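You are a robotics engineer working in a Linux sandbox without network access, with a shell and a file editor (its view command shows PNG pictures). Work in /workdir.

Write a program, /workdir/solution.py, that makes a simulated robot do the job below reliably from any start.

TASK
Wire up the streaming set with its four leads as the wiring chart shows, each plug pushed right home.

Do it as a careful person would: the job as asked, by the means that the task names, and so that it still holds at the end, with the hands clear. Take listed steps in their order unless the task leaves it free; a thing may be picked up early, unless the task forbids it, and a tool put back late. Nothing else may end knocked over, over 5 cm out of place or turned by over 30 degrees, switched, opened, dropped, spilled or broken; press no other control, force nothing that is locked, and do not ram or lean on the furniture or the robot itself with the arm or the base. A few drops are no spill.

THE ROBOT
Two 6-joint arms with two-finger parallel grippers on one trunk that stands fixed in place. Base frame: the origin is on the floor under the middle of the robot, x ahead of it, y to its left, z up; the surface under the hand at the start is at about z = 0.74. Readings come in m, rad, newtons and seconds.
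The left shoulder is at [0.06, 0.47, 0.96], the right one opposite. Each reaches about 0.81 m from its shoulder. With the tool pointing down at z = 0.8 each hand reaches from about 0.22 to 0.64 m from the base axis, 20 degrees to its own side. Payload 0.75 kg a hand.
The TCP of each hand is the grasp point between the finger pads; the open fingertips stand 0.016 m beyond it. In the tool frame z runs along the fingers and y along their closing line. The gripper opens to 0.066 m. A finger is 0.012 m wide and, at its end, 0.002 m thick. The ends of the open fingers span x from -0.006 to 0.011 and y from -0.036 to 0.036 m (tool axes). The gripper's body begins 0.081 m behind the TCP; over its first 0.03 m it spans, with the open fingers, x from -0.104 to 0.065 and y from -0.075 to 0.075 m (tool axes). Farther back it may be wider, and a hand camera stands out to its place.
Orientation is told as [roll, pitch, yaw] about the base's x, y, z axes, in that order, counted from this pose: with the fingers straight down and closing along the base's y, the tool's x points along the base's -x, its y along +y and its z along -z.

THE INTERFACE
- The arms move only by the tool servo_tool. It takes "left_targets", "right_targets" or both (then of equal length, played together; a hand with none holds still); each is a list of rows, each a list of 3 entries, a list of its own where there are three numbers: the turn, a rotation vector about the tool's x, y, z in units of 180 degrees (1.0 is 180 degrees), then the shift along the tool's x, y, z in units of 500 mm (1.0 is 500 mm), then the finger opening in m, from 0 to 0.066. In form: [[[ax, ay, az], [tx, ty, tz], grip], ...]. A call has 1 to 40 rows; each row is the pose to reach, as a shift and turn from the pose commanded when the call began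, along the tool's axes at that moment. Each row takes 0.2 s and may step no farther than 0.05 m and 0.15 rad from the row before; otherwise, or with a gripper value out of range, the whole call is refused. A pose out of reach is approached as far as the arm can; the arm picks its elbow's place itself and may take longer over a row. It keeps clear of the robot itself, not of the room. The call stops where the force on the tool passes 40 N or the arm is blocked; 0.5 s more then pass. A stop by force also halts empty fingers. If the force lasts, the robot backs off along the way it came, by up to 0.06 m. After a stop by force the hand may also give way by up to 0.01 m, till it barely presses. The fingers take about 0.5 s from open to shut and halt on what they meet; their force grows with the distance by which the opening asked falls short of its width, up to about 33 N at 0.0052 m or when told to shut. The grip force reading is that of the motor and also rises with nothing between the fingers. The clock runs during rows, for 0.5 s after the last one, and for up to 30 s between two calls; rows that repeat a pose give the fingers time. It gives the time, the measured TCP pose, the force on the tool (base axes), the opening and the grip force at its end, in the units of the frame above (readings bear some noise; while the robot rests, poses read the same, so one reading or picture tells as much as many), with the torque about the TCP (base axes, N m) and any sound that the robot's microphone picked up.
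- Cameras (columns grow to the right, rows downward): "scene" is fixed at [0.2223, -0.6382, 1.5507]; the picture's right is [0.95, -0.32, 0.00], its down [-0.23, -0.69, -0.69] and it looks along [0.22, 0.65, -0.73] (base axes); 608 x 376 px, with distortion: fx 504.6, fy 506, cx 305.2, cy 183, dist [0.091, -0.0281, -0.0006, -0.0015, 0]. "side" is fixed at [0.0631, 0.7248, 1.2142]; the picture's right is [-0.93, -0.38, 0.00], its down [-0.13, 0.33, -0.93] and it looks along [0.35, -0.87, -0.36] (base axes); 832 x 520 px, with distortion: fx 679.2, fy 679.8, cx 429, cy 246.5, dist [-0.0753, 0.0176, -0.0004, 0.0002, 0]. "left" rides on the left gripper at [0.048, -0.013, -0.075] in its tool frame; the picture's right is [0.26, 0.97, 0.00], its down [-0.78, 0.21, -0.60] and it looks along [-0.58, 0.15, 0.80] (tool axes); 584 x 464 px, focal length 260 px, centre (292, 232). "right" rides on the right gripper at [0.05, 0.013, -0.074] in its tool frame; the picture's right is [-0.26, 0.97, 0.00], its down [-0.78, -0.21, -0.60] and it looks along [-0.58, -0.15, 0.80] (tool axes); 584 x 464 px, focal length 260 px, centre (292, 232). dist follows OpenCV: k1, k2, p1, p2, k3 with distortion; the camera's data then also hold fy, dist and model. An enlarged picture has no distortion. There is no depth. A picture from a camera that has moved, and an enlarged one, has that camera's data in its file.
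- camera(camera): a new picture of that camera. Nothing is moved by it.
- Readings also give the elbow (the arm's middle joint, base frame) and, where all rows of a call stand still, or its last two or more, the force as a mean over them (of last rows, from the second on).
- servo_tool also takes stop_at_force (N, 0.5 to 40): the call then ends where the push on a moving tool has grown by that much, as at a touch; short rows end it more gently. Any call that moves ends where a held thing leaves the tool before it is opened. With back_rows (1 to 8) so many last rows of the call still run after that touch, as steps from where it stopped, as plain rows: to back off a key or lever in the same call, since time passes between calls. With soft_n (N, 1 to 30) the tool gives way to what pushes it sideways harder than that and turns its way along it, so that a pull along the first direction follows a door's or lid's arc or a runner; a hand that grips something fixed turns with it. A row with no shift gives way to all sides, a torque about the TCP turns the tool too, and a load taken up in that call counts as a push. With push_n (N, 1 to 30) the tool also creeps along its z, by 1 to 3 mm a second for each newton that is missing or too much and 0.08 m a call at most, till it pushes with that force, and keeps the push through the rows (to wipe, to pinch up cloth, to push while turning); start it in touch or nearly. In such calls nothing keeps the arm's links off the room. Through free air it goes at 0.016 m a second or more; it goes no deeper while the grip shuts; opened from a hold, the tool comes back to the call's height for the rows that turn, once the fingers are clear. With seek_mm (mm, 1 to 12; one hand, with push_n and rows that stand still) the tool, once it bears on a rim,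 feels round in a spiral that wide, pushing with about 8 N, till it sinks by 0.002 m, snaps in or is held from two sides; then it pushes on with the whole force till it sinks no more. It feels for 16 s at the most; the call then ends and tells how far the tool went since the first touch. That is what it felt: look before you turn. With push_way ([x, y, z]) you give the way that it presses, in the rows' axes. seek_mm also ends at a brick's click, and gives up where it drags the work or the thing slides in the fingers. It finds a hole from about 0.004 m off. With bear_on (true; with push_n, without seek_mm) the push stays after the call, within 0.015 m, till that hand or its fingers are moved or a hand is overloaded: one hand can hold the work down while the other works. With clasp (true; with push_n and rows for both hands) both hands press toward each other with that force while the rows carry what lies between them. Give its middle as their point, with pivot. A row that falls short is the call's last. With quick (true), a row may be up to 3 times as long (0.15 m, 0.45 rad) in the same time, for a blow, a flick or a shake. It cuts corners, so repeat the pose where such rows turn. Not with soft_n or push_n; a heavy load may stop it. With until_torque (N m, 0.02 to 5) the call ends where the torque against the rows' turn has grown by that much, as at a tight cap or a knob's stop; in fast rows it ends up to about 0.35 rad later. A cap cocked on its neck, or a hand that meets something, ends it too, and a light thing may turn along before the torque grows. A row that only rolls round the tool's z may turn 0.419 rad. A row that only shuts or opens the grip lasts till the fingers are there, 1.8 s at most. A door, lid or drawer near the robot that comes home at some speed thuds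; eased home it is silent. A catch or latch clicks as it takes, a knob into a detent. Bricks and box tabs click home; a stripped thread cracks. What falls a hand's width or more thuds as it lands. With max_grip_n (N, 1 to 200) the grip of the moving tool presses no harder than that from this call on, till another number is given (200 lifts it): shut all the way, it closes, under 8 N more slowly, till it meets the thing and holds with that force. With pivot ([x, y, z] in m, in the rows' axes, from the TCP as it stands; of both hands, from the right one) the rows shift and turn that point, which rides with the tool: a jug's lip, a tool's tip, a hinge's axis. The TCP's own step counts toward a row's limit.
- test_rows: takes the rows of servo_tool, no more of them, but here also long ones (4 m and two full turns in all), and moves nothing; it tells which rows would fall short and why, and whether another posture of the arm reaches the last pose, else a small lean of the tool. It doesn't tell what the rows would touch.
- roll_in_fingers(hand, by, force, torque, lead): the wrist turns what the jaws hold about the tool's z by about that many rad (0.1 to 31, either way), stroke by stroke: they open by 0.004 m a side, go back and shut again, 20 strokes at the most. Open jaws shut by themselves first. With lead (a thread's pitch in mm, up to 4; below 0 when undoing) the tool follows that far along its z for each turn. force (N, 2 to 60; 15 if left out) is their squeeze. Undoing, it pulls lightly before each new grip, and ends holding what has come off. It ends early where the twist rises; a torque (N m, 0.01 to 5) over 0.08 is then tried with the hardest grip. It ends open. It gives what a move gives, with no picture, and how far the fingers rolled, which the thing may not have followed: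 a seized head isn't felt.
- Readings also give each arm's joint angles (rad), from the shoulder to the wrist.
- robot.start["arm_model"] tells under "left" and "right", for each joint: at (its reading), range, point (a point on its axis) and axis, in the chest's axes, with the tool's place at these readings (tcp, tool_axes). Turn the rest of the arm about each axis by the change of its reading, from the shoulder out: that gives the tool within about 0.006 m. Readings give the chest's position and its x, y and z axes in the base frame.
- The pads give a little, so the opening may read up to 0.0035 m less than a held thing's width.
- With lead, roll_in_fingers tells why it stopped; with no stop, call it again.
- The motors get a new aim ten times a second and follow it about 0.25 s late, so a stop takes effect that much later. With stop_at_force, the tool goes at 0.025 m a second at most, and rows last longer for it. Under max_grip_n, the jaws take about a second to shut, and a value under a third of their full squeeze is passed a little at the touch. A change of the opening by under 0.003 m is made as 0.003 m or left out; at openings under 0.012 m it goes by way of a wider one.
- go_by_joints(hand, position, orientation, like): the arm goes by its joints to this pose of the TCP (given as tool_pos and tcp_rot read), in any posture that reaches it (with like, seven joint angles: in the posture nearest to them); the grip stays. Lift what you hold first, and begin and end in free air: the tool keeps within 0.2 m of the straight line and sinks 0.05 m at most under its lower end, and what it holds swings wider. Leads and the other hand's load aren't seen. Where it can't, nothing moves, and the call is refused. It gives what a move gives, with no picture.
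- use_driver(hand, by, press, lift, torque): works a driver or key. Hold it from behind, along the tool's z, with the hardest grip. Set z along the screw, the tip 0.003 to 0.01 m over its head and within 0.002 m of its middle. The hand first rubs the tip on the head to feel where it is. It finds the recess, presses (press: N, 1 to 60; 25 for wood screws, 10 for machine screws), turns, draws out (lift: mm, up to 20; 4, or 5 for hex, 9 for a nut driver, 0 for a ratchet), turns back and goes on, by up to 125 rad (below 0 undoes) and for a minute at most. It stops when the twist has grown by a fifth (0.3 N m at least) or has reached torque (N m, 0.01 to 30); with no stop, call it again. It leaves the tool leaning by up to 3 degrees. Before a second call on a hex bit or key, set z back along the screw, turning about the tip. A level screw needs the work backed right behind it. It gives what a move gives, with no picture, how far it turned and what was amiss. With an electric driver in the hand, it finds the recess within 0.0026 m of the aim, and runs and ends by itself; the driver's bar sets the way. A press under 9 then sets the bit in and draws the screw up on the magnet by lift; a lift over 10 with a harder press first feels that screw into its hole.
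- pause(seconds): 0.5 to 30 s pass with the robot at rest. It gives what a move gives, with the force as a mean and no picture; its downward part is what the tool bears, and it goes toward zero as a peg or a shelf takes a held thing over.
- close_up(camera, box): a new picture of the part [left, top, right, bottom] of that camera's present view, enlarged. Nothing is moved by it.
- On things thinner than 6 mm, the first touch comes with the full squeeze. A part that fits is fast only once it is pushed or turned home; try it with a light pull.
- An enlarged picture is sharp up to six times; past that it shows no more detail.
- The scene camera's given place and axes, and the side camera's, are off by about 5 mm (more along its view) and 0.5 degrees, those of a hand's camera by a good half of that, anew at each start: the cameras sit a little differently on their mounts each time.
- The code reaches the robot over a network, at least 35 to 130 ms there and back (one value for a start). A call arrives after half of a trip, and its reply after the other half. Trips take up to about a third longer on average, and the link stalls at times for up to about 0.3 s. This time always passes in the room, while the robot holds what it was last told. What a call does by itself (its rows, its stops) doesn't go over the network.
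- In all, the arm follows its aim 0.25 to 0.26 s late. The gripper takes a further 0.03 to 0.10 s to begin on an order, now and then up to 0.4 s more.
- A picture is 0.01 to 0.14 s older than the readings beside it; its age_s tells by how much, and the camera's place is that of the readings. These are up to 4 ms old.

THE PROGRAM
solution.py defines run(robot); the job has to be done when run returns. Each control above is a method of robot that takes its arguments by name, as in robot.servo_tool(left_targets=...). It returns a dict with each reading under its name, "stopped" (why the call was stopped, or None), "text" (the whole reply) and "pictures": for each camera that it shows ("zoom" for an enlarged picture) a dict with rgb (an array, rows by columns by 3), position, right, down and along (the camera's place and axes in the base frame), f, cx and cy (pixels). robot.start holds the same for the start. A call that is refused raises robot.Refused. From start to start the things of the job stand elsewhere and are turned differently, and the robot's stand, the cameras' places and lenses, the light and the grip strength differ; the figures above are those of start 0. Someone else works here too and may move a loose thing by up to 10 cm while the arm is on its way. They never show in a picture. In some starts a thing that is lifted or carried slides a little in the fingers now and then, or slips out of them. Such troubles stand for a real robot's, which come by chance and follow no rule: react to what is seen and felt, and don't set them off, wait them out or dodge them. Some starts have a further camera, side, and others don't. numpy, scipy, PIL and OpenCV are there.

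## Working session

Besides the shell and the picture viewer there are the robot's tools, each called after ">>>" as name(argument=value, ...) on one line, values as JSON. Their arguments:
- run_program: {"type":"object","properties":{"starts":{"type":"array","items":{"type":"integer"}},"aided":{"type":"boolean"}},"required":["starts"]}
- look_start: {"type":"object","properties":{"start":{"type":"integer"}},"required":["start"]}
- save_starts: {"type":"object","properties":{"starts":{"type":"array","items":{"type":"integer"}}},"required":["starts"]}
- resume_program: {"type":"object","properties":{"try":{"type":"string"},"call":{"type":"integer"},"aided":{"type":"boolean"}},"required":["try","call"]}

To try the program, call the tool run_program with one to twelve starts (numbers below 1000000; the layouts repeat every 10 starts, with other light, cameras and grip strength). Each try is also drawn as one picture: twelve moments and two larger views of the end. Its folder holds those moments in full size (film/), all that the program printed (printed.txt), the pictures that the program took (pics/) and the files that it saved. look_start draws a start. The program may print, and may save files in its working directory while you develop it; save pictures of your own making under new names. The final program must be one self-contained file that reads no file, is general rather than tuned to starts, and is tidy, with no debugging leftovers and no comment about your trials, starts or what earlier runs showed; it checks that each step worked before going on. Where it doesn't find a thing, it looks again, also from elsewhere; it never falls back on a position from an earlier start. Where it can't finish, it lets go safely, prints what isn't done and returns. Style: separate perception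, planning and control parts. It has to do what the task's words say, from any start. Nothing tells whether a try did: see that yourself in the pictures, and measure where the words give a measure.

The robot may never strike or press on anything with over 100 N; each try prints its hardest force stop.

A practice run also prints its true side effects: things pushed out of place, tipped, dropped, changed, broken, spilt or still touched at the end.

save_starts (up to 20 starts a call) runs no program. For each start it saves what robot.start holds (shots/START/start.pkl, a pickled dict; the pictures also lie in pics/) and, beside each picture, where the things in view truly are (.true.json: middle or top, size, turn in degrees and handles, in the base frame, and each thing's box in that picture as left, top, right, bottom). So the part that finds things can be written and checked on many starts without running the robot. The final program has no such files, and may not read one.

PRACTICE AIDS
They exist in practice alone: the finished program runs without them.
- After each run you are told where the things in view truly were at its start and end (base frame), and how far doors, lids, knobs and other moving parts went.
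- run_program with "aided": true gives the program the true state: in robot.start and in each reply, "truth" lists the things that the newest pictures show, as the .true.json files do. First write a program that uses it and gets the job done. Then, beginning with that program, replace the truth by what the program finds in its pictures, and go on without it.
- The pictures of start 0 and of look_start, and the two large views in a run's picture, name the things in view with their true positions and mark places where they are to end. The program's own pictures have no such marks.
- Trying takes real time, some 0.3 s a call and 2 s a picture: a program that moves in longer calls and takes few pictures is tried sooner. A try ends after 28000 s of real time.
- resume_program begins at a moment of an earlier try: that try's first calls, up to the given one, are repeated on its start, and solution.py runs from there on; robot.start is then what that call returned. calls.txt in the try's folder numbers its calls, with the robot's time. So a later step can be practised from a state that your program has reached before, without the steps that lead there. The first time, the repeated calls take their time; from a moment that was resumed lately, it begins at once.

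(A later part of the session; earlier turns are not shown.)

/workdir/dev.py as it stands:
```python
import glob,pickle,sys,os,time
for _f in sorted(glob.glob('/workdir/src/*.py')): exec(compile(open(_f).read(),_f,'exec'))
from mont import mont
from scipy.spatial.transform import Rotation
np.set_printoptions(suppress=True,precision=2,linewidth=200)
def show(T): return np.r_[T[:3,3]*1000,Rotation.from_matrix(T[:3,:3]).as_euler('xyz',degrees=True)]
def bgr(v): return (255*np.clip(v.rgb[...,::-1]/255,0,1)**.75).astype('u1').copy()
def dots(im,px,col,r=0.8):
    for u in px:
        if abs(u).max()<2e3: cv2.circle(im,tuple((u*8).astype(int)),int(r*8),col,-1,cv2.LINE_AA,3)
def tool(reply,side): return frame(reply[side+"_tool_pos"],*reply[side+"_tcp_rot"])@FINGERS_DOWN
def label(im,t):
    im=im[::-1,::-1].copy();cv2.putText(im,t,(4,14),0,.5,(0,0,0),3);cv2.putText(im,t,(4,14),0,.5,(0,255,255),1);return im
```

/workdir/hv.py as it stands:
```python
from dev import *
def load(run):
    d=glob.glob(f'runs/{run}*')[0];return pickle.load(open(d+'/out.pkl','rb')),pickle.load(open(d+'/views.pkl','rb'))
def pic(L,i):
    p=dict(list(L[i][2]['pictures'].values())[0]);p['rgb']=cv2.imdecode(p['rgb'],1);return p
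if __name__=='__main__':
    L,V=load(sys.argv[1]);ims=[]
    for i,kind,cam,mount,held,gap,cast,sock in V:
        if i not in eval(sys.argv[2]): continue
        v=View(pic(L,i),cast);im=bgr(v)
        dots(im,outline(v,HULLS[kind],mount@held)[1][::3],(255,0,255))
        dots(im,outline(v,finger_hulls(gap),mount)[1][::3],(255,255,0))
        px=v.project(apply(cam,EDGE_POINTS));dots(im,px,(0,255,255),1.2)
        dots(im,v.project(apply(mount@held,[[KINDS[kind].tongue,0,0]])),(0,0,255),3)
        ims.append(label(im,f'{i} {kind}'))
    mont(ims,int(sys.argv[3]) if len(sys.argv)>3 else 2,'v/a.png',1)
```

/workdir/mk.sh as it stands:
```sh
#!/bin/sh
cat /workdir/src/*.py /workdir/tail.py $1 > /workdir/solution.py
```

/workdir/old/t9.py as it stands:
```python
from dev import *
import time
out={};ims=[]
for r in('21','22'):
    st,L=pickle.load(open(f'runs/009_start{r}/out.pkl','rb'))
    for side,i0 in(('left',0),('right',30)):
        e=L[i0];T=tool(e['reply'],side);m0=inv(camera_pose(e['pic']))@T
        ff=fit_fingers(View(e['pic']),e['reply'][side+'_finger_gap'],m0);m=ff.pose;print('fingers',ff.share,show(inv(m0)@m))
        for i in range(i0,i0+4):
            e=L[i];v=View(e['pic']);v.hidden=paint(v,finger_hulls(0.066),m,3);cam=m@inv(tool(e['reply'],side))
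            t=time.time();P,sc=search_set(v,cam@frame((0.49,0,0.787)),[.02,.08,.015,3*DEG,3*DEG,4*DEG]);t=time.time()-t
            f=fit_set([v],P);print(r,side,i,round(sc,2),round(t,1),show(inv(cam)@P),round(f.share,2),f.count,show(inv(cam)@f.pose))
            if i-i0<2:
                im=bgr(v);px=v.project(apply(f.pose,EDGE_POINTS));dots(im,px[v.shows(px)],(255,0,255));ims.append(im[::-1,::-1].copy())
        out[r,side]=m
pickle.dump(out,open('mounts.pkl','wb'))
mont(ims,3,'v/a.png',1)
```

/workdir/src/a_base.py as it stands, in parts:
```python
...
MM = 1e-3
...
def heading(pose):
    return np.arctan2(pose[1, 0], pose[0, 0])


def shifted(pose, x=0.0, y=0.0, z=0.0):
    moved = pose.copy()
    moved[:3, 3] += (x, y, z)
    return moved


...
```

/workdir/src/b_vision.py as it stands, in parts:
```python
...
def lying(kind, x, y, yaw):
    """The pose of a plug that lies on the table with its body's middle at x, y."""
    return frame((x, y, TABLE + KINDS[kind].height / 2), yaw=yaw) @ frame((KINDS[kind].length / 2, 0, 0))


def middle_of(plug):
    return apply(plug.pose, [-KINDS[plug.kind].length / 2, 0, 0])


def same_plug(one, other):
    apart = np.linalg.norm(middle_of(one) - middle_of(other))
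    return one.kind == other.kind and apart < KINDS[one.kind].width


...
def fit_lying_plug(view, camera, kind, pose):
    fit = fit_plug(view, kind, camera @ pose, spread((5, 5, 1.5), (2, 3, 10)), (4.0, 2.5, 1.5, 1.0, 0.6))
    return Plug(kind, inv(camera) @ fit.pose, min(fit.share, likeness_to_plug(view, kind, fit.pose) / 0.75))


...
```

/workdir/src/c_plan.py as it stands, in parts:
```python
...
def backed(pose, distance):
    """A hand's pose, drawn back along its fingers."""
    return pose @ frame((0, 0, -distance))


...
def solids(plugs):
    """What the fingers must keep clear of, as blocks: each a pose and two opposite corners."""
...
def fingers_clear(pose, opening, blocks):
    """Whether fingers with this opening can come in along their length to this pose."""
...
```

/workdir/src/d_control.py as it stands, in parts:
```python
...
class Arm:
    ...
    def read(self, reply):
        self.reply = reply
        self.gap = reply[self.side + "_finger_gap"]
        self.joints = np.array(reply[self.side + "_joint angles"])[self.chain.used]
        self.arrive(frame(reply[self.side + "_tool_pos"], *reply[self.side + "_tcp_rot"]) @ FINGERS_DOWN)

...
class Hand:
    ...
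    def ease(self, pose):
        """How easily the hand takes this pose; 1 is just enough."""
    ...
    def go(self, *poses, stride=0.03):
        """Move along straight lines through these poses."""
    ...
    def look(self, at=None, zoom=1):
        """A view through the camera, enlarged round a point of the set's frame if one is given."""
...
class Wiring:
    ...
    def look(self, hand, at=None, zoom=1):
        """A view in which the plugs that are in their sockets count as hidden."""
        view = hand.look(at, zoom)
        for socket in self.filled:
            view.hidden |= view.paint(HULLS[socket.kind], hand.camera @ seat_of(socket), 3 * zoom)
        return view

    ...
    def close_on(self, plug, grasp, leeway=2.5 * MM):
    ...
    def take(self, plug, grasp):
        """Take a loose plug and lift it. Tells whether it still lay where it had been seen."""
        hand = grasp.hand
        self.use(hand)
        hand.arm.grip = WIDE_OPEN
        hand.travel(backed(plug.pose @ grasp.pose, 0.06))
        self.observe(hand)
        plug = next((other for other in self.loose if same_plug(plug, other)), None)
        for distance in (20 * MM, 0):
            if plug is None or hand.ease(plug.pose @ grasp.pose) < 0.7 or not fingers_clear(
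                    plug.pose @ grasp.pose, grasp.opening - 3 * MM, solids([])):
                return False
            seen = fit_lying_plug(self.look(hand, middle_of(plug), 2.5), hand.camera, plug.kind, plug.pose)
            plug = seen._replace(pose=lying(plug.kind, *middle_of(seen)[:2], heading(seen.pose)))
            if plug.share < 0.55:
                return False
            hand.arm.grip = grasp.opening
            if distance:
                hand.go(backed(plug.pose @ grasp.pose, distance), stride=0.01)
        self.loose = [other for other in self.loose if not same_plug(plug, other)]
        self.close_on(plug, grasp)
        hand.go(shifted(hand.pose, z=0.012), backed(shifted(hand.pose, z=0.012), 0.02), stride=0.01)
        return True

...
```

```bash
cd /workdir; cat src/c_plan.py; cat tail.py; cat brief.sh; cat stats.py
```

```text
# ======================================================================================================
# Planning
# ======================================================================================================

Grasp = namedtuple("Grasp", "hand pose opening width")
Job = namedtuple("Job", "plug grasp socket place")
PITCHES = np.array([27, 22, 32, 17, 12]) * DEG
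FINGER_POINTS = finger_points(0.0)
PALM_POINTS = np.array(list(itertools.product(np.linspace(-0.104, 0.065, 12), np.linspace(-0.075, 0.075, 11), [-0.081])))
CORD = 4.5 * MM


def hand_at(x, y, z, pitch=0.0, yaw=0.0):
    """A hand's pose, with its fingers leaning forward from straight down by the pitch."""
    return frame((x, y, z), pitch=-pitch, yaw=yaw) @ FINGERS_DOWN


def backed(pose, distance):
    """A hand's pose, drawn back along its fingers."""
    return pose @ frame((0, 0, -distance))


def grasp_pose(kind, behind, pitch):
    """The hand's pose in a lying plug's frame, with the finger ends so far behind its front and just off the table."""
    height = 0.8 * MM + FINGER_END * np.sin(pitch) - KINDS[kind].height / 2
    return backed(hand_at(-behind, 0, height, pitch), FINGER_TIP)


def solids(plugs):
    """What the fingers must keep clear of, as blocks: each a pose and two opposite corners."""
    blocks = [(np.eye(4), (0, box.right, TABLE), (box.depth, box.left, box.top)) for box in BOXES]
    blocks.append((np.eye(4), (BOARD_FRONT, BOARD_RIGHT, TABLE), (BOXES[0].depth, BOARD_LEFT, BOARD_TOP)))
    for plug in plugs:
        size = KINDS[plug.kind]
        half = np.array([size.width, size.height]) / 2
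        blocks.append((plug.pose, (-size.length - GUARD, *-half), (size.tongue, *half)))
    return blocks


def fingers_clear(pose, opening, blocks):
    """Whether fingers with this opening can come in along their length to this pose."""
    points = np.r_[FINGER_POINTS + np.sign(FINGER_POINTS) * [0, opening / 2, 0], PALM_POINTS]
    points = np.vstack([apply(backed(pose, distance), points) for distance in (0, 0.02, 0.04)])
    for place, low, high in blocks:
        local = apply(inv(place), points)
        if ((local > np.array(low) - MM) & (local < np.array(high) + MM)).all(axis=1).any():
            return False
    return True


def fit_to_push(hand, socket, held):
    """Whether a plug that sits like this in the fingers can be pushed home in this socket."""
    size, pose = KINDS[socket.kind], seat_of(socket) @ inv(held)
    x, _, z = apply(inv(held), [0, 0, FINGER_TIP])
    firm = x > 4 * MM - size.length and z < 0.8 * MM
    return firm and fingers_clear(pose, size.width, solids([])) and hand.ease(pose) > 1


def possible_grasps(hands, plug, blocks, holds, pitches):
    """The ways to take a plug, best first. A hold is a distance behind its front with the width there."""
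    for (behind, width), room, pitch in itertools.product(holds, (14 * MM, 8 * MM), pitches):
        pose = grasp_pose(plug.kind, behind, pitch)
        able = [hand for hand in hands if hand.ease(plug.pose @ pose) > 1]
        if able and fingers_clear(plug.pose @ pose, width + room, blocks):
            yield from (Grasp(hand, pose, width + room, width) for hand in able)


def grasp_for(hands, plug, socket, blocks):
    """A grasp by which a hand can both take this plug and push it into this socket, or None."""
    size = KINDS[plug.kind]
    hands = sorted(hands, key=lambda hand: -hand.ease(seat_of(socket) @ grasp_pose(plug.kind, 0, PITCHES[0])))
    for grasp in possible_grasps(hands, plug, blocks, [(size.length / 2, size.width)], PITCHES):
        if grasp.hand.ease(seat_of(socket) @ grasp.pose) > 1.25:
            return grasp
    return None


def nearness(distance, close, far):
    return float(np.clip((far - abs(distance)) / (far - close), 0, 1))


def free_places(plug, loose, filled, used):
    """Spots in front of the set where a plug could be laid down, best first. Spots used before come last."""
    def cost(spot):
        others = [(middle_of(other)[:2] - spot) * (0.5, 1) for other in loose]
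        crowd = sum(nearness(np.linalg.norm(other), 0.02, 0.04) for other in others)
        shade = sum(nearness(spot[1] - socket.y, 0.015, 0.04) for socket in filled)
        stale = sum(nearness(np.linalg.norm(old - spot), 0.01, 0.04) for old in used)
        return 3 * crowd + shade + stale + np.linalg.norm(middle_of(plug)[:2] - spot) / 0.08

    return sorted(itertools.product((-0.075, -0.1, -0.125, -0.15), np.arange(-0.3, 0.3, 0.015)), key=cost)[:90]


def plan_move(hands, plug, socket, spots, blocks):
    """A job that lays an awkward plug where it can be taken for its socket, even if its cord turns it back."""
    size, yaw = KINDS[plug.kind], heading(plug.pose)
    holds = [(size.length / 2, size.width), (size.length - 5 * MM, size.width), (size.length + GUARD + 6 * MM, CORD)]
    grasps = list(itertools.islice(possible_grasps(hands, plug, blocks, holds, [*PITCHES, 40 * DEG, 0]), 12))
    natural = np.clip(yaw, -50 * DEG, 50 * DEG)
    for turns, spot in itertools.product(([0, natural - 0.3, natural + 0.3], [0, natural], [0]), spots if grasps else []):
        if all(grasp_for(hands, plug._replace(pose=lying(plug.kind, *spot, turn)), socket, blocks) for turn in turns):
            for turn, grasp in itertools.product((natural / 2, 0, natural, 0.5, -0.5), grasps):
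                place = lying(plug.kind, *spot, turn)
                if grasp.hand.ease(place @ grasp.pose) > 1 and fingers_clear(place @ grasp.pose, grasp.opening, blocks):
                    return Job(plug, grasp, None, place)
    return None


def plan_job(hands, loose, sockets, filled, setbacks, used_spots):
    """The first job of the order in which plugged-in leads lie least in the way of the loose plugs."""
    fixed = [Plug(socket.kind, seat_of(socket), 1) for socket in filled]
    others = [loose[:i] + loose[i + 1:] for i in range(len(loose))]
    pairs = [(i, socket) for i, plug in enumerate(loose) for socket in sockets if socket.kind == plug.kind]
    grasps = {(i, socket): grasp_for(hands, loose[i], socket, solids([])) for i, socket in pairs}
    ys = [middle_of(plug)[1] for plug in loose]

    @functools.lru_cache(None)
    def cost(pair, done):
        """What this job and the best order of the others cost, once some are done."""
        (i, socket), taken, used = pair, {i for i, _ in done}, {socket for _, socket in done}
        rest = [(j, other) for j, other in pairs if j not in taken | {i} and other not in used | {socket}]
        own = 2.0 * (grasps[pair] is None) + abs(ys[i] - socket.y) / 0.25
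        own += sum(nearness(ys[i] - other.y, 0.015, 0.045) for other in used | set(filled))
        own += sum(0.25 for j in {j for j, _ in rest} if (ys[j] - ys[i]) * (ys[j] - socket.y) < 0)
        own += sum(0.4 for j, other in rest if other.kind == socket.kind and (ys[j] - ys[i]) * (other.y - socket.y) < 0)
        return own + min((cost(other, done | {pair}) for other in rest), default=0)

    def first_cost(pair):
        idle = grasps[pair] is None or not grasps[pair].hand.active
        return cost(pair, frozenset()) + 0.6 * setbacks[pair[1]] + 0.1 * idle

    for i, socket in sorted(pairs, key=first_cost):
        blocks = solids(fixed + others[i])
        grasp = grasp_for(hands, loose[i], socket, blocks)
        if grasp:
            return Job(loose[i], grasp, socket, None)
        job = plan_move(hands, loose[i], socket, free_places(loose[i], others[i], filled, used_spots), blocks)
        if job:
            return job
    return None


# ---------------- development only ----------------
import pickle as _pk, io as _io, os as _os, time as _time, traceback as _tb
from scipy.spatial.transform import Rotation as _R
np.set_printoptions(suppress=True,precision=1,linewidth=220)
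def _show(T): return np.r_[T[:3,3]*1000,_R.from_matrix(T[:3,:3]).as_euler('xyz',degrees=True)]
_LOG=[];_NOTES=[];_STATE={'t':0};_SNAPS={};_VIEWS=[]
def _p(*a): _NOTES.append(' '.join(str(x) for x in (f"[{len(_LOG)-1} {_STATE['t']:.0f}s]",*a)))
class _Rec:
    def __init__(s,r):
        s._r=r;s.start=r.start;s.Refused=r.Refused;_LOG.append(('start',{},s._pack(r.start)))
    def _pack(s,rep):
        rep=dict(rep);rep['pictures']={k:{**p,'rgb':cv2.imencode('.png',p['rgb'])[1]} for k,p in (rep.get('pictures') or {}).items() if k!='scene' and k!='side'};return rep
    def __getattr__(s,n):
        def f(**k):
            rep=getattr(s._r,n)(**k);_LOG.append((n,k,s._pack(rep)));_STATE['t']=rep.get('time_s',_STATE['t'])
            x=[l for l in rep['text'].split('\n') if l.startswith(('heard','stopped','the '))]
            if x: _p('   >>',x)
            return rep
        return f
class _Pk(_pk.Pickler):
    def persistent_id(s,o):
        if isinstance(o,_Rec): return 'robot'
        if isinstance(o,type) and globals().get(o.__name__) is o and o is not Counter: return o.__name__
def _snap(w):
    b=_io.BytesIO();e=[h.eases for h in w.hands];l=[h.lens for h in w.hands];r=[h.arm.reply for h in w.hands]
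    for h in w.hands: h.eases={};h.lens={**h.lens,'rgb':np.broadcast_to(np.uint8(0),h.lens['rgb'].shape)[...,:0]};h.arm.reply={}
    _Pk(b).dump(w);_SNAPS[len(_LOG)-1]=b.getvalue()
    for h,x,y,z in zip(w.hands,e,l,r): h.eases=x;h.lens=y;h.arm.reply=z
def _load(run,call,robot):
    class U(_pk.Unpickler):
        def persistent_load(s,n): return robot if n=='robot' else globals()[n]
    return U(_io.BytesIO(_pk.load(open(f'/workdir/runs/{run}/snaps.pkl','rb'))[call])).load()
def _wrap(owner,name,after,before=None):
    g=globals() if owner is None else None
    f=g[name] if g else getattr(owner,name)
    def w(*a,**k):
        if before: before(*a,**k)
        r=f(*a,**k)
        if after: after(r,*a,**k)
        return r
    if g: g[name]=w
    else: setattr(owner,name,w)
def _pl(ps): return ' '.join(f"{p.kind[0]}({middle_of(p)[0]*1e3:.0f},{middle_of(p)[1]*1e3:.0f},{heading(p.pose)/DEG:.0f}|{p.share:.2f})" for p in ps)
def _F(h): return h.arm.reply[h.arm.side+'_wrist_force']
_wrap(Hand,'go',lambda r,h,*P,**k:_p('  go',h.arm.side,_show(P[-1]@FINGERS_DOWN),'err',_show(h.pose@FINGERS_DOWN)-_show(P[-1]@FINGERS_DOWN),'F',_F(h),'q',h.arm.joints[[2,4]].round(2).tolist()))
_wrap(Hand,'set_grip',lambda r,h,*a,**k:_p('  grip',round(a[0],4),h.arm.gap,h.arm.reply[h.arm.side+'_grasp_force'],_show(h.pose@FINGERS_DOWN)))
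def _nudge(r,h,shift,force=0,*a,**k):
    i=_STATE['ins'];_p('  nudge',np.array(shift)*1e3,force,'tip',i.tip*1e3,_show(i.hold.pose)[3:],'F',_F(h),'pinch',i.offset(i.hold.pinch)[1:]*1e3,round(i.hold.pinch[0]*1e3,1))
_wrap(Hand,'nudge',_nudge)
_wrap(Insertion,'line_up',None,lambda i:_STATE.update(ins=i))
_wrap(Insertion,'withdraw',None,lambda i:_p(' WITHDRAW'))
_wrap(Wiring,'plug_in',None,lambda w,s:(_STATE.update(socket=s),_snap(w),_p(' ENTER',s.name)))
_wrap(Insertion,'press',lambda r,i,*a:_p(' PRESSED',r,i.snapped),lambda i,*a:(_STATE.update(ins=i),_p(' PRESS',i.tip*1e3)))
_wrap(Wiring,'put_back',None,lambda w:_p('PUT BACK'))
_wrap(Wiring,'push_again',None,lambda w,s:(_STATE.update(socket=s),_p('PUSH AGAIN',s.name)))
_wrap(Wiring,'step',None,lambda w:(_STATE.update(w=w),_snap(w)))
_wrap(Wiring,'observe',lambda r,w,*a,**k:_p('  loose',_pl(w.loose)))
_wrap(None,'fit_fingers',lambda r,v,g,P:_p('  fingers',round(r.share,2),_show(inv(P)@r.pose)))
_wrap(None,'find_plugs',lambda r,*a:_p('  plugs',_pl(r)))
_wrap(None,'stand_off',lambda r,v,c,s:_p(' STANDOFF',s.name,r and round(r*1e3,1),round(_STATE['best'].share,2),_show(inv(c@seat_of(s))@_STATE['best'].pose)))
_wrap(None,'plan_job',lambda j,*a:_p('JOB',j and (j.socket.name if j.socket else ('MOVE',_show(j.place)),j.grasp.hand.arm.side,_show(j.grasp.pose@FINGERS_DOWN)[[0,4]],round(j.grasp.opening*1e3),_pl([j.plug])),f"cpu {_time.process_time()-_STATE['cpu']:.1f}"),lambda *a:_STATE.update(cpu=_time.process_time()))
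def _locate(h,view,search=False,_f=Hand.locate):
    H=h.pose;r=_f(h,view,search);_p('  locate',r,_STATE['set'],_show(h.pose@FINGERS_DOWN)-_show(H@FINGERS_DOWN));return r
Hand.locate=_locate
_wrap(None,'fit_set',lambda r,*a:_STATE.update(set=(round(float(r.share),2),int(r.count))))
_wrap(None,'find_set',lambda r,*a:_STATE.update(set=('find',round(float(r.share),2),int(r.count))))
_wrap(None,'best_plug_fit',lambda r,*a,**k:_STATE.update(best=r))
def _measure(o,_f=Hold.measure):
    held=o.held;_f(o);_VIEWS.append((len(_LOG)-1,o.kind,o.hand.camera,o.hand.mount,o.held,o.hand.arm.gap,o.hand.cast,_STATE.get('socket') and _STATE['socket'].name))
    _p('  held',round(_STATE['best'].share,2),_show(inv(held)@o.held),'in set',_show(o.pose))
Hold.measure=_measure
_print=print
def print(*a): _p('PRINT',*a);_print(*a)
def _guarded(f,robot):
    t=_time.time()
    try: f(_Rec(robot))
    except Exception: _p(_tb.format_exc());raise
    finally:
        _p('real',round(_time.time()-t),'cpu',round(_time.process_time()))
        _pk.dump(_LOG,open('out.pkl','wb'));_pk.dump(_SNAPS,open('snaps.pkl','wb'));_pk.dump(_VIEWS,open('views.pkl','wb'));open('notes.txt','w').write('\n'.join(_NOTES)+'\n')
_run=run
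def run(robot): _guarded(_run,robot)
#!/bin/sh
# one line per event of note
grep -E 'JOB|STANDOFF|PRINT|PUT BACK|PUSH AGAIN|>>|Trace|Error|real |nudge \[-1|locate False' runs/$1*/notes.txt | sed -e 's/array(//g; s/np.float64//g' | cut -c1-${2:-130}
import sys,re,glob,numpy as np
num=r'-?\d+\.?\d*'
def vec(s): return [float(x) for x in re.findall(num,s)]
for d in sorted(sum([glob.glob(f'runs/{r}*') for r in sys.argv[1:]],[])):
    print(d);cur=None
    for l in open(d+'/notes.txt'):
        body=l.split('] ',1)[1] if '] ' in l else l
        if 'ENTER' in l: cur=dict(name=body.split('ENTER ')[1].strip(),tot=np.zeros(6),tries=0,F=[],land=[],i=l.split()[0])
        if cur is None: continue
        if '   held ' in l:
            a,b=re.findall(r'\[([^\]]*)\]',body);cur['tot']+=vec(a);cur['last']=vec(b)
        if 'nudge' in l:
            a,t,r,F=map(vec,re.findall(r'\[([^\]]*)\]',body));f=float(body.split(']')[1].split()[0])
            if f==7: cur['tries']+=1;cur['land'].append((prev,t[0]))
            prev=t;cur['tip']=t;cur['Fx']=max(cur.get('Fx',0),-F[0])
        if 'snap' in l: cur['snap']=1
        if 'PUSH ' in l and 'AGAIN' not in l: cur['n']=body.split('(')[1].split(',')[0]
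        if 'STANDOFF' in l or 'PUT BACK' in l:
            print(f" {cur['i']:5s}{cur['name']:14s} tot {cur['tot'][[0,2,4]].round(1)} last y,z,pitch {cur['last'][1]:.1f},{cur['last'][2]},{cur['last'][4]} snap {cur.get('snap',0)} tip {cur.get('tip')} F {cur.get('n')}/{cur.get('Fx')} land",*[f'{a}>{b}' for a,b in cur['land']]);cur=None
```

```bash
cd /workdir; cat src/b_vision.py
```

```text
# ======================================================================================================
# Perception
# ======================================================================================================

Fit = namedtuple("Fit", "pose share count information")
Plug = namedtuple("Plug", "kind pose share")


class View:
    """A picture, with its colour cast taken out and a mask of what stands in the way."""

    def __init__(self, picture, cast=1.0):
        self.rgb = picture["rgb"].astype(np.float32) / np.float32(cast)
        self.f = picture["f"]
        self.centre = np.array([picture["cx"], picture["cy"]]) - 0.5
        self.size = np.array(self.rgb.shape[1::-1])
        self.hidden = np.zeros(self.rgb.shape[:2], bool)
        r, g, b = np.moveaxis(cv2.GaussianBlur(self.rgb, (0, 0), 0.7), -1, 0)
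        self.grey = (r + g + b) / 3
        red, yellow = (r - g) / (r + g + b + 30), (g - b) / (r + g + b + 30)
        self.tints = {
            "video": (red - abs(yellow)) / 0.36,
            "network": (yellow - 0.9 * abs(red)) / 0.19,
            "sound": (-red + np.minimum(yellow, 0)) / 0.23,
            "usb": (-yellow - 3 * np.maximum(red, 0)) / 0.20,
        }
        self.coloured = np.max(list(self.tints.values()), axis=0) > 0.5
        self.foreign = {kind: grown(self.coloured & (tint < 0.1), 2) for kind, tint in self.tints.items()}

    def project(self, points):
        return points[..., :2] / np.maximum(points[..., 2:], 5 * MM) * self.f + self.centre

    def shows(self, pixels, mask=None):
        inside = ((pixels > 3) & (pixels < self.size - 4)).all(axis=-1)
        index = np.clip(pixels, 0, self.size - 1).astype(int)
        return inside & ~(self.hidden if mask is None else mask)[index[..., 1], index[..., 0]]

    def paint(self, hulls, pose, margin=0):
        """A mask of the pixels that these convex solids cover."""
        mask = np.zeros(self.grey.shape, np.uint8)
        for corners in hulls:
            pixels = np.clip(self.project(apply(pose, corners)), -2e4, 2e4).astype(np.float32)
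            cv2.fillConvexPoly(mask, np.round(cv2.convexHull(pixels) * 8).astype(np.int32), 1, cv2.LINE_8, 3)
        return grown(mask, margin)


def disc(radius):
    return cv2.getStructuringElement(cv2.MORPH_ELLIPSE, (2 * round(radius) + 1,) * 2)


def grown(mask, margin):
    return cv2.dilate(mask.astype(np.uint8), disc(margin)) > 0


def sample(image, pixels):
    flat = pixels.reshape(-1, pixels.shape[-2], 2).astype(np.float32)
    values = cv2.remap(image, flat, None, cv2.INTER_LINEAR, borderMode=cv2.BORDER_REPLICATE)
    return values.reshape(pixels.shape[:-1] + image.shape[2:])


def camera_pose(picture):
    return from_axes([picture[axis] for axis in ("right", "down", "along")], picture["position"])


def colour_cast(picture):
    """The colour that grey things have in this camera."""
    rgb = picture["rgb"].reshape(-1, 3).astype(float)
    level = rgb.mean(axis=1, keepdims=True) + 1e-3
    return np.median((rgb / level)[(level[:, 0] > 50) & (level[:, 0] < 235)], axis=0)


def outline(view, hulls, pose):
    """Points on the joint outline of convex solids, with their pixels, outward normals and solids' numbers."""
    shapes = []
    for corners in hulls:
        pixels = view.project(apply(pose, corners)).astype(np.float32)
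        order = cv2.convexHull(pixels, returnPoints=False)[:, 0]
        shapes.append((corners[order], pixels[order], np.roll(pixels[order], -1, axis=0) - pixels[order]))
    result = []
    for number, (corners, _, sides) in enumerate(shapes):
        run = np.r_[0, np.cumsum(np.linalg.norm(sides, axis=1))]
        stations = np.arange(0, run[-1], max(2.5, run[-1] / 240))
        i = np.searchsorted(run, stations, "right") - 1
        share = ((stations - run[i]) / (run[i + 1] - run[i]))[:, None]
        points = corners[i] + share * (np.roll(corners, -1, axis=0)[i] - corners[i])
        pixels, keep = view.project(apply(pose, points)), np.ones(len(points), bool)
        for _, starts, ways in shapes[:number] + shapes[number + 1:]:
            keep &= ((pixels[:, None] - starts) * unit(ways[:, ::-1] * [1, -1])).sum(axis=2).max(axis=1) > 2
        result.append((points[keep], pixels[keep], unit(sides[i][keep, ::-1] * [1, -1]), np.full(keep.sum(), number)))
    return [np.concatenate(column) for column in zip(*result)]


def adjust(view, pose, points, pixels, across, prior, prior_cov, scale):
    """Robust least squares for a model's pose in the camera, from points that should lie on image lines."""
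    belief = inv(prior_cov)
    for _ in range(4):
        seen = apply(pose, points)
        error = ((view.project(seen) - pixels) * across).sum(axis=1)
        slope = np.c_[across, -(across * seen[:, :2]).sum(axis=1) / seen[:, 2]] * view.f / seen[:, 2:] @ pose[:3, :3]
        jacobian = np.c_[slope, np.cross(points, slope)]
        weighted = jacobian.T / (1 + (error / scale) ** 2) / max(scale, 1.0) ** 2
        information = weighted @ jacobian
        pose = pose @ twist(np.linalg.solve(information + belief, -weighted @ error - belief @ untwist(inv(prior) @ pose)))
    return pose, error, information


def fit_fingers(view, gap, guess):
    """The tool's pose in its camera, from the outline of the dark fingers."""
    hulls = finger_hulls(gap)
    light = cv2.GaussianBlur(np.log(view.grey + 15), (0, 0), 1.0)
    points, _, outward, part = outline(view, hulls, guess)
    points, outward = apply(guess, points[part < 2][::2]), outward[part < 2][::2]
    grid = np.arange(-12, 13) * MM
    shifts = np.array(list(itertools.product(grid, grid, grid[::3])))
    scores = []
    for some in np.array_split(shifts, 12):
        pixels = view.project(points + some[:, None])
        contrast = sample(light, pixels + 4 * outward) - sample(light, pixels - 4 * outward)
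        scores.extend(np.clip(contrast, -1, 0.6).sum(axis=1))
    pose = shifted(guess, *shifts[np.argmax(scores)])
    for reach in (8, 4, 2, 2):
        points, pixels, outward, part = outline(view, hulls, pose)
        steps = np.arange(-reach, reach + 0.01, 0.5)
        slope = np.gradient(sample(view.grey, pixels[:, None] + steps[:, None] * outward[:, None]), axis=1)
        shown = (part < 2) & view.shows(pixels)
        good = shown & (slope.max(axis=1) > 2)
        found = pixels + steps[slope.argmax(axis=1)][:, None] * outward
        pose, error, information = adjust(view, pose, points[good], found[good], outward[good], guess,
                                          np.diag(spread(4, 0.15) ** 2), max(reach / 3, 1.0))
    count = (abs(error) < 1.5).sum()
    return Fit(pose, count / max(shown.sum(), 1), count, information)


def search_set(view, guess, cov):
    """The set's pose in the camera at which its light, dark and wooden parts best fit the picture."""
    smooth = cv2.GaussianBlur(view.rgb, (0, 0), 1.2)
    warmth = (smooth[..., 0] - smooth[..., 2]) / (smooth.sum(axis=2) + 60)
    layers = np.dstack([np.log(smooth.mean(axis=2) + 15), warmth, ~view.hidden]).astype(np.float32)
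    layers[[0, -1], :, 2] = layers[:, [0, -1], 2] = 0

    def score(steps):
        values = sample(layers, view.project(np.array([apply(guess @ twist(s), SURFACE_POINTS) for s in steps])))
        shown = values[..., 2:]
        count = shown.sum(axis=1, keepdims=True) + 1
        a, b = ((v - (v * shown).sum(axis=1, keepdims=True) / count) * shown for v in (values[..., :2], SURFACE_LOOKS))
        likeness = (a * b).sum(axis=1) / np.sqrt((a * a).sum(axis=1) * (b * b).sum(axis=1) + 1e-3)
        oddness = ((steps @ inv(cov)) * steps).sum(axis=1)
        return likeness.mean(axis=1) * (count[:, 0, 0] / len(SURFACE_POINTS)) ** 0.15 - 0.002 * oddness

    random = np.random.default_rng(0)
    steps = random.multivariate_normal(np.zeros(6), cov, 4000)
    scores = np.concatenate([score(some) for some in np.array_split(steps, 8)])
    for size in np.geomspace(1, 0.05, 20):
        best = np.argsort(-scores)[:int(10 + 90 * size)]
        steps, scores = steps[best], scores[best]
        young = steps[random.integers(len(steps), size=400)] + random.normal(size=(400, 6)) * size * spread(10, 2)
        steps, scores = np.r_[steps, young], np.r_[scores, score(young)]
    return guess @ twist(steps[scores.argmax()])


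def match_set_edges(view, pose, reach):
    """Which of the set's edge points are in view, which were found, their pixels and their normals."""
    covered = view.hidden | grown(view.coloured, 4)
    pixels = view.project(apply(pose, EDGE_POINTS))
    along = unit(view.project(apply(pose, EDGE_POINTS + 1e-4 * EDGE_ALONG)) - pixels)
    lighter = view.project(apply(pose, EDGE_POINTS + 1e-4 * EDGE_LIGHTER)) - pixels
    across = along[:, ::-1] * [-1, 1]
    across *= np.sign((lighter * across).sum(axis=1))[:, None]
    steps = np.arange(-round(reach) - 1.5, round(reach) + 1.51, 0.5)
    rays = pixels[:, None] + steps[:, None] * across[:, None]
    profile = sum(sample(view.grey, rays + a * along[:, None]) for a in (-1.5, 0, 1.5)) / 3
    slope = profile[:, 2:] - profile[:, :-2]
    slope = np.where(EDGE_SIGNED[:, None], slope, abs(slope))
    peak = slope[:, 1:-1].argmax(axis=1) + 1
    a, b, c = (slope[np.arange(len(peak)), peak + k] for k in (-1, 0, 1))
    offset = steps[1:-1][peak] + 0.5 * np.clip((a - c) / (2 * (a - 2 * b + c) - 1e-9), -1, 1)
    found = pixels + offset[:, None] * across
    shown = view.shows(pixels, covered) & (apply(pose, EDGE_POINTS)[:, 2] > 0.02)
    return shown, shown & (b > 1.5) & (b >= a) & (b >= c) & view.shows(found, covered), found, across


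def fit_set(view, pose, prior, cov, reaches=(3.0, 2.0, 1.0, 0.8, 0.8)):
    """The set's pose in the camera from its edges, sought within so many millimetres."""
    for reach in reaches:
        reach = max(reach * MM * view.f / abs(inv(pose)[0, 3]) * 0.8, 1.0)
        shown, good, found, across = match_set_edges(view, pose, reach)
        pose, error, information = adjust(view, pose, EDGE_POINTS[good], found[good], across[good], prior, cov,
                                          max(reach / 4, 0.4))
    count = (EDGE_OF_SOCKET[good] & (abs(error) < max(0.6, reach / 3))).sum()
    return Fit(pose, count / max((shown & EDGE_OF_SOCKET).sum(), 1), count, information)


def find_set(view, guess, cov):
    """Fit the set where only a rough guess is at hand. Its sockets look alike, so try their neighbours too."""
    rough = search_set(view, guess, cov)
    starts = [rough @ frame((0, y * MM, 0)) for y in range(-40, 41, 5)]
    return max((fit_set(view, start, guess, cov, (6, 4, 3, 2, 1, 1)) for start in starts), key=lambda fit: fit.count)


def match_plug_outline(view, kind, pose, reach):
    """The outline points that were found, their pixels, their normals, and how many were in view."""
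    points, pixels, outward, _ = outline(view, HULLS[kind], pose)
    shown = view.shows(pixels) & (points[:, 0] > -KINDS[kind].length - 0.99 * GUARD)
    crossed = shown & ~view.shows(pixels - outward, view.foreign[kind])
    steps = np.arange(-reach - 2, reach + 2.01, 0.5)
    rays = pixels[:, None] + steps[:, None] * outward[:, None]
    tint = sample(view.tints[kind], rays)
    leaves = (tint[:, 3:-4] >= 0.42) & (tint[:, 4:-3] < 0.42) & (tint[:, :-7] > 0.47) & (tint[:, 7:] < 0.37)
    nearest = np.where(leaves, abs(steps[3:-4]), np.inf).argmin(axis=1) + 3
    change = np.linalg.norm(np.gradient(sample(view.rgb, rays), axis=1), axis=2)
    change *= abs(np.arange(len(steps)) - nearest[:, None] - 0.5) < 4
    weight = np.maximum(change - 0.6 * change.max(axis=1, keepdims=True), 0) + 1e-9
    found = pixels + ((weight @ steps) / weight.sum(axis=1))[:, None] * outward
    good = shown & ~crossed & leaves.any(axis=1) & view.shows(found)
    return points[good], found[good], outward[good], shown.sum() - 0.7 * crossed.sum()


def fit_plug(view, kind, guess, deviations, reaches=(3.0, 1.5, 1.0, 0.6)):
    """A plug's pose in the camera from its outline, sought within so many millimetres."""
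    middle = frame((-KINDS[kind].length / 2, 0, 0))
    cov = adjoint(middle) @ np.diag(deviations ** 2) @ adjoint(middle).T
    per_mm = MM * view.f / np.linalg.norm((guess @ middle)[:3, 3])
    pose = guess
    for reach in reaches:
        reach = max(reach * per_mm, 1.5)
        points, pixels, outward, shown = match_plug_outline(view, kind, pose, reach)
        if len(points) < 10:
            return Fit(guess, 0.0, 0, None)
        pose, error, information = adjust(view, pose, points, pixels, outward, guess, cov, max(reach / 4, 0.6))
    count = (abs(error) < max(1.0, 0.3 * per_mm)).sum()
    return Fit(pose, count / shown, count, information)


def likeness_to_plug(view, kind, pose):
    """How well the lead's colour fills this outline and stops at it, from -1 to 1."""
    _, pixels, outward, _ = outline(view, HULLS[kind], pose)
    step = 1.8 * MM * view.f / np.linalg.norm(pose[:3, 3]) * outward
    inside, outside = (np.clip(sample(view.tints[kind], pixels + s) / 0.7, 0, 1) for s in (-step, step))
    return ((inside - outside) * view.shows(pixels)).mean()


def best_plug_fit(view, kind, poses, deviations):
    """The fit from the first of these poses or, if that is poor, from the likeliest of them."""
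    fits = [fit_plug(view, kind, poses[0], deviations)]
    if fits[0].share < 0.8:
        poses = sorted(poses, key=lambda pose: -likeness_to_plug(view, kind, pose))
        fits += [fit_plug(view, kind, pose, deviations) for pose in poses[:5]]
    return max(fits, key=lambda fit: fit.count)


def find_held_plug(view, kind, guess):
    """A plug between the fingers, where it may have slid and tipped."""
    middle = frame((-KINDS[kind].length / 2, 0, 0))
    slides = itertools.product(np.arange(-12, 13, 3) * MM, np.arange(-6, 4, 3) * MM, np.arange(-32, 33, 8) * DEG)
    poses = [guess @ middle @ frame((x, 0, z), pitch=pitch) @ inv(middle) for x, z, pitch in slides]
    return best_plug_fit(view, kind, [guess] + poses, spread((3, 1, 3), (2, 8, 2)))


def stand_off(view, camera, socket):
    """How far the plug in this socket stands off from home, or None if there is no plug."""
    seat = camera @ seat_of(socket)
    poses = [seat @ frame((-x, 0, 0), pitch=pitch * DEG)
             for x in np.arange(0, KINDS[socket.kind].tongue, 2 * MM) for pitch in (0, -8)]
    fit = best_plug_fit(view, socket.kind, poses, spread((3, 0.4, 0.4), (2, 4, 2)))
    return -(inv(seat) @ fit.pose)[0, 3] if fit.share > 0.5 else None


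MAP_CELL = 1.5 * MM
MAP_POINTS = np.stack(np.meshgrid(np.arange(-0.33, 0, MAP_CELL), np.arange(-0.45, 0.45, MAP_CELL), [TABLE + 5 * MM],
                                  indexing="ij"), axis=-1)[:, :, 0]


def lying(kind, x, y, yaw):
    """The pose of a plug that lies on the table with its body's middle at x, y."""
    return frame((x, y, TABLE + KINDS[kind].height / 2), yaw=yaw) @ frame((KINDS[kind].length / 2, 0, 0))


def middle_of(plug):
    return apply(plug.pose, [-KINDS[plug.kind].length / 2, 0, 0])


def same_plug(one, other):
    apart = np.linalg.norm(middle_of(one) - middle_of(other))
    return one.kind == other.kind and apart < KINDS[one.kind].width


def distinct(plugs):
    """These plugs, best first, without those that are second sightings."""
    kept = []
    for plug in sorted(plugs, key=lambda plug: -plug.share):
        if not any(same_plug(plug, other) for other in kept):
            kept.append(plug)
    return kept


def fit_lying_plug(view, camera, kind, pose):
    fit = fit_plug(view, kind, camera @ pose, spread((5, 5, 1.5), (2, 3, 10)), (4.0, 2.5, 1.5, 1.0, 0.6))
    return Plug(kind, inv(camera) @ fit.pose, min(fit.share, likeness_to_plug(view, kind, fit.pose) / 0.75))


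def in_full_view(view, camera, plug):
    ends = np.outer(np.linspace(4 * MM, -KINDS[plug.kind].length - GUARD, 5), [1, 0, 0])
    return view.shows(view.project(apply(camera @ plug.pose, ends))).all()


def find_plugs(view, camera, known):
    """The plugs that lie on the table in this view, best first; camera is the set's pose in the camera."""
    pixels = view.project(apply(camera, MAP_POINTS))
    shown = view.shows(pixels)
    plugs = [fit_lying_plug(view, camera, old.kind, old.pose) for old in known if in_full_view(view, camera, old)]
    for kind, size in KINDS.items():
        mask = ((sample(view.tints[kind], pixels) > 0.45) & shown).astype(np.uint8)
        count, labels = cv2.connectedComponents(cv2.morphologyEx(mask, cv2.MORPH_OPEN, disc(0.3 * size.width / MAP_CELL)))
        for label in range(1, count):
            cells = MAP_POINTS[labels == label]
            placed = Plug(kind, lying(kind, *cells.mean(axis=0)[:2], 0), 0)
            if not 0.25 < len(cells) * MAP_CELL ** 2 / (size.length * size.width) < 5 or any(
                    plug.share > 0.85 and same_plug(plug, placed) for plug in plugs):
                continue
            poses = [lying(kind, *cells.mean(axis=0)[:2], yaw) @ frame((along * MM, 0, 0))
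                     for yaw in np.arange(0, 360, 15) * DEG for along in (-5, 0, 5)]
            poses.sort(key=lambda pose: -likeness_to_plug(view, kind, camera @ pose))
            plugs.append(max((fit_lying_plug(view, camera, kind, pose) for pose in poses[:5]), key=lambda p: p.share))
    return distinct(plug for plug in plugs if plug.share > 0.55 and in_full_view(view, camera, plug))


class Calibration:
    """Where a hand truly is in the set's frame, learnt from its camera's sightings of the set.

    The unknowns are the set's pose in the base frame, an offset for each joint and one for the tool.
    """

    AHEAD = frame((0.5, 0.0, 0.79))
    PRIOR = np.r_[spread((25, 80, 15), (0.3, 0.3, 4)), np.array([1, 1, 1, 4, 4, 4]) * DEG, spread(1.5, 0.5)]
    SLOP = spread(0.5, 0.15)

    def __init__(self, chain):
        self.chain = chain
        self.values = np.zeros(18)
        self.cov = np.diag(self.PRIOR ** 2)
        self.sightings = []
        self.remainder = np.eye(4)

    def model(self, joints):
        """The hand's pose by the present values, and its twist in the set's frame for a change of each."""
        base = inv(self.AHEAD @ twist(self.values[:6]))
        tool, jacobian = self.chain.forward(joints + self.values[6:12])
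        pose = base @ tool @ twist(self.values[12:])
        return pose, np.c_[-np.eye(6), adjoint(base @ frame(tool[:3, 3])) @ jacobian, adjoint(pose)]

    def slop(self, pose):
        return adjoint(pose) @ np.diag(self.SLOP ** 2) @ adjoint(pose).T

    def from_base(self, pose):
        return inv(self.AHEAD @ twist(self.values[:6])) @ pose

    def pose(self, joints):
        return self.model(joints)[0] @ self.remainder

    def doubt(self, joints):
        pose, jacobian = self.model(joints)
        return jacobian @ self.cov @ jacobian.T + 2 * self.slop(pose)

    def solve(self, pose, joints):
        """The joints' readings at which the hand has this pose, and whether they reach it."""
        tool = self.AHEAD @ twist(self.values[:6]) @ pose @ inv(twist(self.values[12:]) @ self.remainder)
        joints, reached = self.chain.solve(tool, joints + self.values[6:12])
        return joints - self.values[6:12], reached

    def learn(self, joints, pose, information):
        """Take in a sighting, given as the pose that best suits both it and what was known before."""
        loose = information + inv(adjoint(pose) @ np.diag(spread(20, 8) ** 2) @ adjoint(pose).T)
        seen = twist(inv(loose) @ inv(self.doubt(joints)) @ untwist(pose @ inv(self.pose(joints)))) @ pose
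        self.sightings.append((joints, seen, inv(inv(loose) + self.slop(pose))))
        for _ in range(3):
            normal, pull = np.diag(self.PRIOR ** -2), -self.values / self.PRIOR ** 2
            for angles, measured, weight in self.sightings:
                expected, jacobian = self.model(angles)
                error = untwist(measured @ inv(expected))
                weighted = jacobian.T @ weight / max(1.0, np.sqrt(error @ weight @ error) / 4)
                normal, pull = normal + weighted @ jacobian, pull + weighted @ error
            self.cov = inv(normal)
            self.values = self.values + self.cov @ pull
        self.remainder = inv(self.model(joints)[0]) @ pose
```

```bash
cd /workdir; python - <<'E'
p='src/d_control.py';s=open(p).read()
old=s[s.index("        plug = next((other for other in self.loose if same_plug(plug, other)), None)\n"):s.index("        self.close_on(plug, grasp)\n        hand.go(shifted(hand.pose, z=0.012)")]
new='''        plug = next((other for other in self.loose if same_plug(plug, other)), None)
        if plug is None:
            return False
        self.loose = [other for other in self.loose if other is not plug]
        for distance in (20 * MM, 0):
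            seen = fit_lying_plug(self.look(hand, middle_of(plug), 2.5), hand.camera, plug.kind, plug.pose)
            plug = seen._replace(pose=lying(plug.kind, *middle_of(seen)[:2], heading(seen.pose)))
            goal = plug.pose @ grasp.pose
            if plug.share < 0.55 or hand.ease(goal) < 0.7 or not fingers_clear(goal, grasp.opening - 3 * MM, solids([])):
                self.loose += [plug] * (plug.share >= 0.55)
                return False
            hand.arm.grip = grasp.opening
            if distance:
                hand.go(backed(goal, distance), stride=0.01)
'''
s=s.replace(old,new)
s=s.replace("                self.loose += [plug] * (plug.share >= 0.55)\n","                self.loose += [plug] if plug.share >= 0.55 else []\n")
open(p,'w').write(s)
E
./mk.sh; cat t7.py; cat t9.py | head -30; sed -n 1,30p reach.py
```

```text
from dev import *
import types
L=pickle.load(open('runs/011_start0/out.pkl','rb'));snaps=pickle.load(open('state11.pkl','rb'))[1]
first=dict(L[0][2]);first['pictures']={k:{**p,'rgb':cv2.imdecode(p['rgb'],1)} for k,p in first['pictures'].items()}
lay={0:"v(-106,187,5) v(-101,131,5) n(-43,52,-14) n(-57,-3,-14) s(-87,-49,6) s(-59,-90,11) u(-71,-156,-18) u(-99,-204,-20)",
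1:"v(-116,199,15) v(-101,145,15) n(-108,95,6) n(-102,39,6) s(-87,-72,37) s(-53,-117,37) u(-68,-214,22) u(-47,-266,22)",
2:"v(-59,278,-4) v(-63,222,-4) n(-76,85,-16) n(-91,31,-16) s(-105,-52,3) s(-101,-108,3) u(-110,-167,7) u(-103,-223,7)",
3:"v(-92,163,3) v(-89,107,3) n(-87,54,3) n(-84,0,-6) s(-82,-52,-4) s(-84,-108,-8) u(-57,-224,-25) u(-80,-275,-25)",
4:"v(-91,244,-19) v(-109,191,-19) n(-93,39,3) n(-90,-17,3) s(-52,-54,-2) s(-78,-96,8) u(-87,-147,-25) u(-88,-201,-21)",
5:"v(-61,248,15) v(-47,194,15) n(-92,100,11) n(-81,45,11) s(-95,-95,26) s(-71,-145,26) u(-88,-229,16) u(-73,-283,16)",
6:"v(-91,240,7) v(-85,185,7) n(-92,59,-4) n(-96,3,-4) s(-68,-51,7) s(-57,-107,9) u(-119,-172,-27) u(-147,-218,-31)",
7:"v(-72,227,-6) v(-78,171,-6) n(-136,70,33) n(-105,23,33) s(-73,-60,21) s(-53,-113,21) u(-83,-212,16) u(-67,-266,16)",
8:"v(-71,215,0) v(-71,159,0) n(-80,118,12) n(-68,63,11) s(-94,-43,-8) s(-131,-76,-46) u(-75,-176,-11) u(-86,-230,-11)",
9:"v(-54,181,15) v(-63,130,20) n(-75,68,-11) n(-74,25,-6) s(-78,-38,-10) s(-87,-94,-10) u(-64,-231,-27) u(-90,-281,-27)"}
K={k[0]:k for k in KINDS}
for n,t in lay.items():
    w=Wiring(types.SimpleNamespace(start=first))
    for h in w.hands: h.calibration.values[:3]=(-.005,{1:-.122,2:.028}.get(n,-.022),-.003)
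    w.loose=[Plug(K[e[0]],lying(K[e[0]],*(np.array(eval(e[1:]))*[MM,MM,DEG])),1) for e in t.split()]
    out=[];t0=time.time()
    for _ in range(12):
        if not w.empty: break
        j=plan_job(w.hands,w.loose,w.empty,w.filled,w.setbacks)
        if j is None: out.append('NONE');break
        w.loose=[p for p in w.loose if p is not j.plug]
        for h in w.hands: h.active=h is j.grasp.hand
        tag=f"{j.plug.kind[0]}{middle_of(j.plug)[1]*1e3:.0f}>{j.grasp.hand.arm.side[0].upper()}{-show(j.grasp.pose@FINGERS_DOWN)[4]:.0f}>"
        if j.socket: w.filled[j.socket]=0;out.append(tag+f"{j.socket.y*1e3:.0f}")
        else: w.loose.append(j.plug._replace(pose=j.place));out.append(tag+f"MOVE{show(j.place)[[0,1,5]].round()}")
    print(n,' '.join(out),f'{time.time()-t0:.1f}s')
from hv import *
D=pickle.load(open('held.pkl','rb'))
for d in D:
    d['V']=[]
    for v,p in d['views']:
        view=View(p,v[6]);view.hidden=view.paint(finger_hulls(v[5]),v[3],5);view.fingers=view.paint(finger_hulls(v[5]),v[3],0);d['V'].append(view)
def evaluate(name,f):
    res={}
    for d in D:
        held=d['prior'];row=[]
        for (v,p),view in zip(d['views'],d['V']):
            kind,mount=v[1],v[3];fit=f(view,kind,mount@held);held=inv(mount)@fit.pose
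            tip=[KINDS[kind].tongue,0,0];a,b=apply(mount@d['prior'],tip),apply(fit.pose,tip)
            row.append((np.linalg.norm(b)-np.linalg.norm(a))*1e3)
        res.setdefault(kind,[]).append(row+[fit.share])
    print(name)
    for k,r in res.items():
        r=np.array(r);print(f'  {k:8s}',r[:,2].round(1),'mean',r[:,2].mean().round(2),'sd',r[:,2].std().round(2),'within',r[:,:3].std(1).mean().round(2),'share',r[:,3].min().round(2))
if __name__=='__main__':
    evaluate('now',find_held_plug)
    ims=[]
    for d in D[3:40:7]:
        v,p=d['views'][1];view=d['V'][1];im=bgr(view);pts,px,out,n=match_plug_outline(view,v[1],v[3]@v[4],6);dots(im,px,(255,0,255));ims.append(label(im,d['run']))
    mont(ims,3,'v/a.png',.8)
from dev import *
exec(open('tail.py').read().split('def _wrap')[0])
class R: pass
def loadw(run,call=None):
    d=glob.glob(f'runs/{run}*')[0][5:];S=pickle.load(open(f'runs/{d}/snaps.pkl','rb'))
    return _load(d,call if call is not None else max(S),R())
if __name__=='__main__':
  w=loadw('018_start3')
  print(w.hands[0].arm.chain.limits.T.round(2).tolist(), show(Calibration.AHEAD@twist(w.hands[0].calibration.values[:6])))
  def why(h,pose):
    bearing=np.arctan2(0.47-h.side*pose[1,3],0.4);usual=np.array([bearing,0.7,1.5,-0.5*h.side,0.8,bearing])
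    q,ok=h.calibration.solve(pose,usual);c=h.arm.chain
    e=np.r_[abs(c.limits.T-q).min(0)/0.07,q[2]/.35,q[4]/.25]
    return '.' if ok and e.min()>1 else '123456ew'[e.argmin()]
  ys=np.arange(-100,161,10)
  for h in w.hands:
    print(h.arm.side,'y from',ys[0],'to',ys[-1])
    print('     ',*[f'pitch {p}'.ljust(len(ys)) for p in (0,12,27,40)])
    for yaw in range(-75,76,15):
        print(f'{yaw:4d} ',*[''.join(why(h,lying('network',-0.08,y*MM,yaw*DEG)@grasp_pose('network',14*MM,p*DEG)) for y in ys) for p in (0,12,27,40)])
    print('seat ',*[''.join(why(h,frame((0,y*MM,0))@grasp_pose('network',14*MM,p*DEG)) for y in ys) for p in (0,12,27,40)])
```

```bash
cd /workdir; sed -i 's/w.filled,w.setbacks)/w.filled,w.setbacks,w.used_spots)/' t7.py; python t7.py; python t9.py
```

```text
0 n52>L27>109 v131>L27>40 v187>L27>159 s-49>R27>-38 u-204>R27>-176 s-90>R27>-214 u-156>R27>-76 n-3>R27>-136 0.5s
1 s-72>R17>-38 u-214>R12>-76 s-117>R17>-214 u-266>R17>-176 n39>R27>-136 v145>R27>40 n95>R27>109 v199>L27>159 0.5s
2 n85>L27>109 s-52>R27>-38 u-167>R27>-76 u-223>R27>-176 s-108>R27>-214 n31>L27>MOVE[-111.   -2.   -8.] n0>R27>-136 v222>L27>40 v278>L32>159 1.0s
3 v163>L27>159 n54>L27>109 s-52>R27>-38 u-224>R27>-176 s-108>R27>-214 u-275>R27>-76 n0>R27>-136 v107>L27>40 0.4s
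4 n39>L27>109 v191>L27>40 v244>L17>159 s-54>R27>-38 u-201>R27>-176 s-96>R27>-214 u-147>R27>-76 n-17>R27>-136 0.5s
5 n100>L27>109 s-95>R27>-38 u-229>R17>-76 s-145>R22>-214 n45>R27>-136 u-283>R17>-176 v194>L27>40 v248>L27>159 0.5s
6 s-51>R27>-38 u-172>R27>-76 u-218>R27>-176 s-107>R27>-214 n3>R27>-136 n59>L27>109 v185>L27>40 v240>L27>159 0.4s
7 s-60>R27>-38 u-212>R17>-176 s-113>R27>-214 n23>R27>-136 u-266>R17>-76 n70>L27>109 v171>L27>40 v227>L27>159 0.4s
8 n118>L27>109 s-43>R27>-38 u-176>R27>-76 u-230>R27>-176 s-76>R27>-214 n63>R27>-136 v159>L27>40 v215>L27>159 0.4s
9 s-38>R27>-38 u-231>R27>-176 s-94>R27>-214 u-281>R27>-76 n25>R27>-136 n68>L27>109 v130>L27>40 v181>L27>159 0.5s
now
  usb      [-1.1 -0.9 -1.  -1.4 -2.8 -2.6 -1.3 -1.7 -2.1 -1.1] mean -1.6 sd 0.65 within 0.16 share 0.9
  sound    [-1.6 -0.4 -1.2 -0.4 -2.5 -2.  -2.6 -1.4 -1.4 -1.2 -0.2] mean -1.36 sd 0.78 within 0.13 share 0.94
  network  [-2.3 -0.9 -2.2 -2.3 -2.6 -3.1 -1.3 -1.  -2.3] mean -2.0 sd 0.72 within 0.16 share 0.93
  video    [-2.1 -2.3 -0.9 -1.1 -1.1 -2.2 -1.4 -0.7 -0.9 -1.5] mean -1.43 sd 0.56 within 0.13 share 0.89
```

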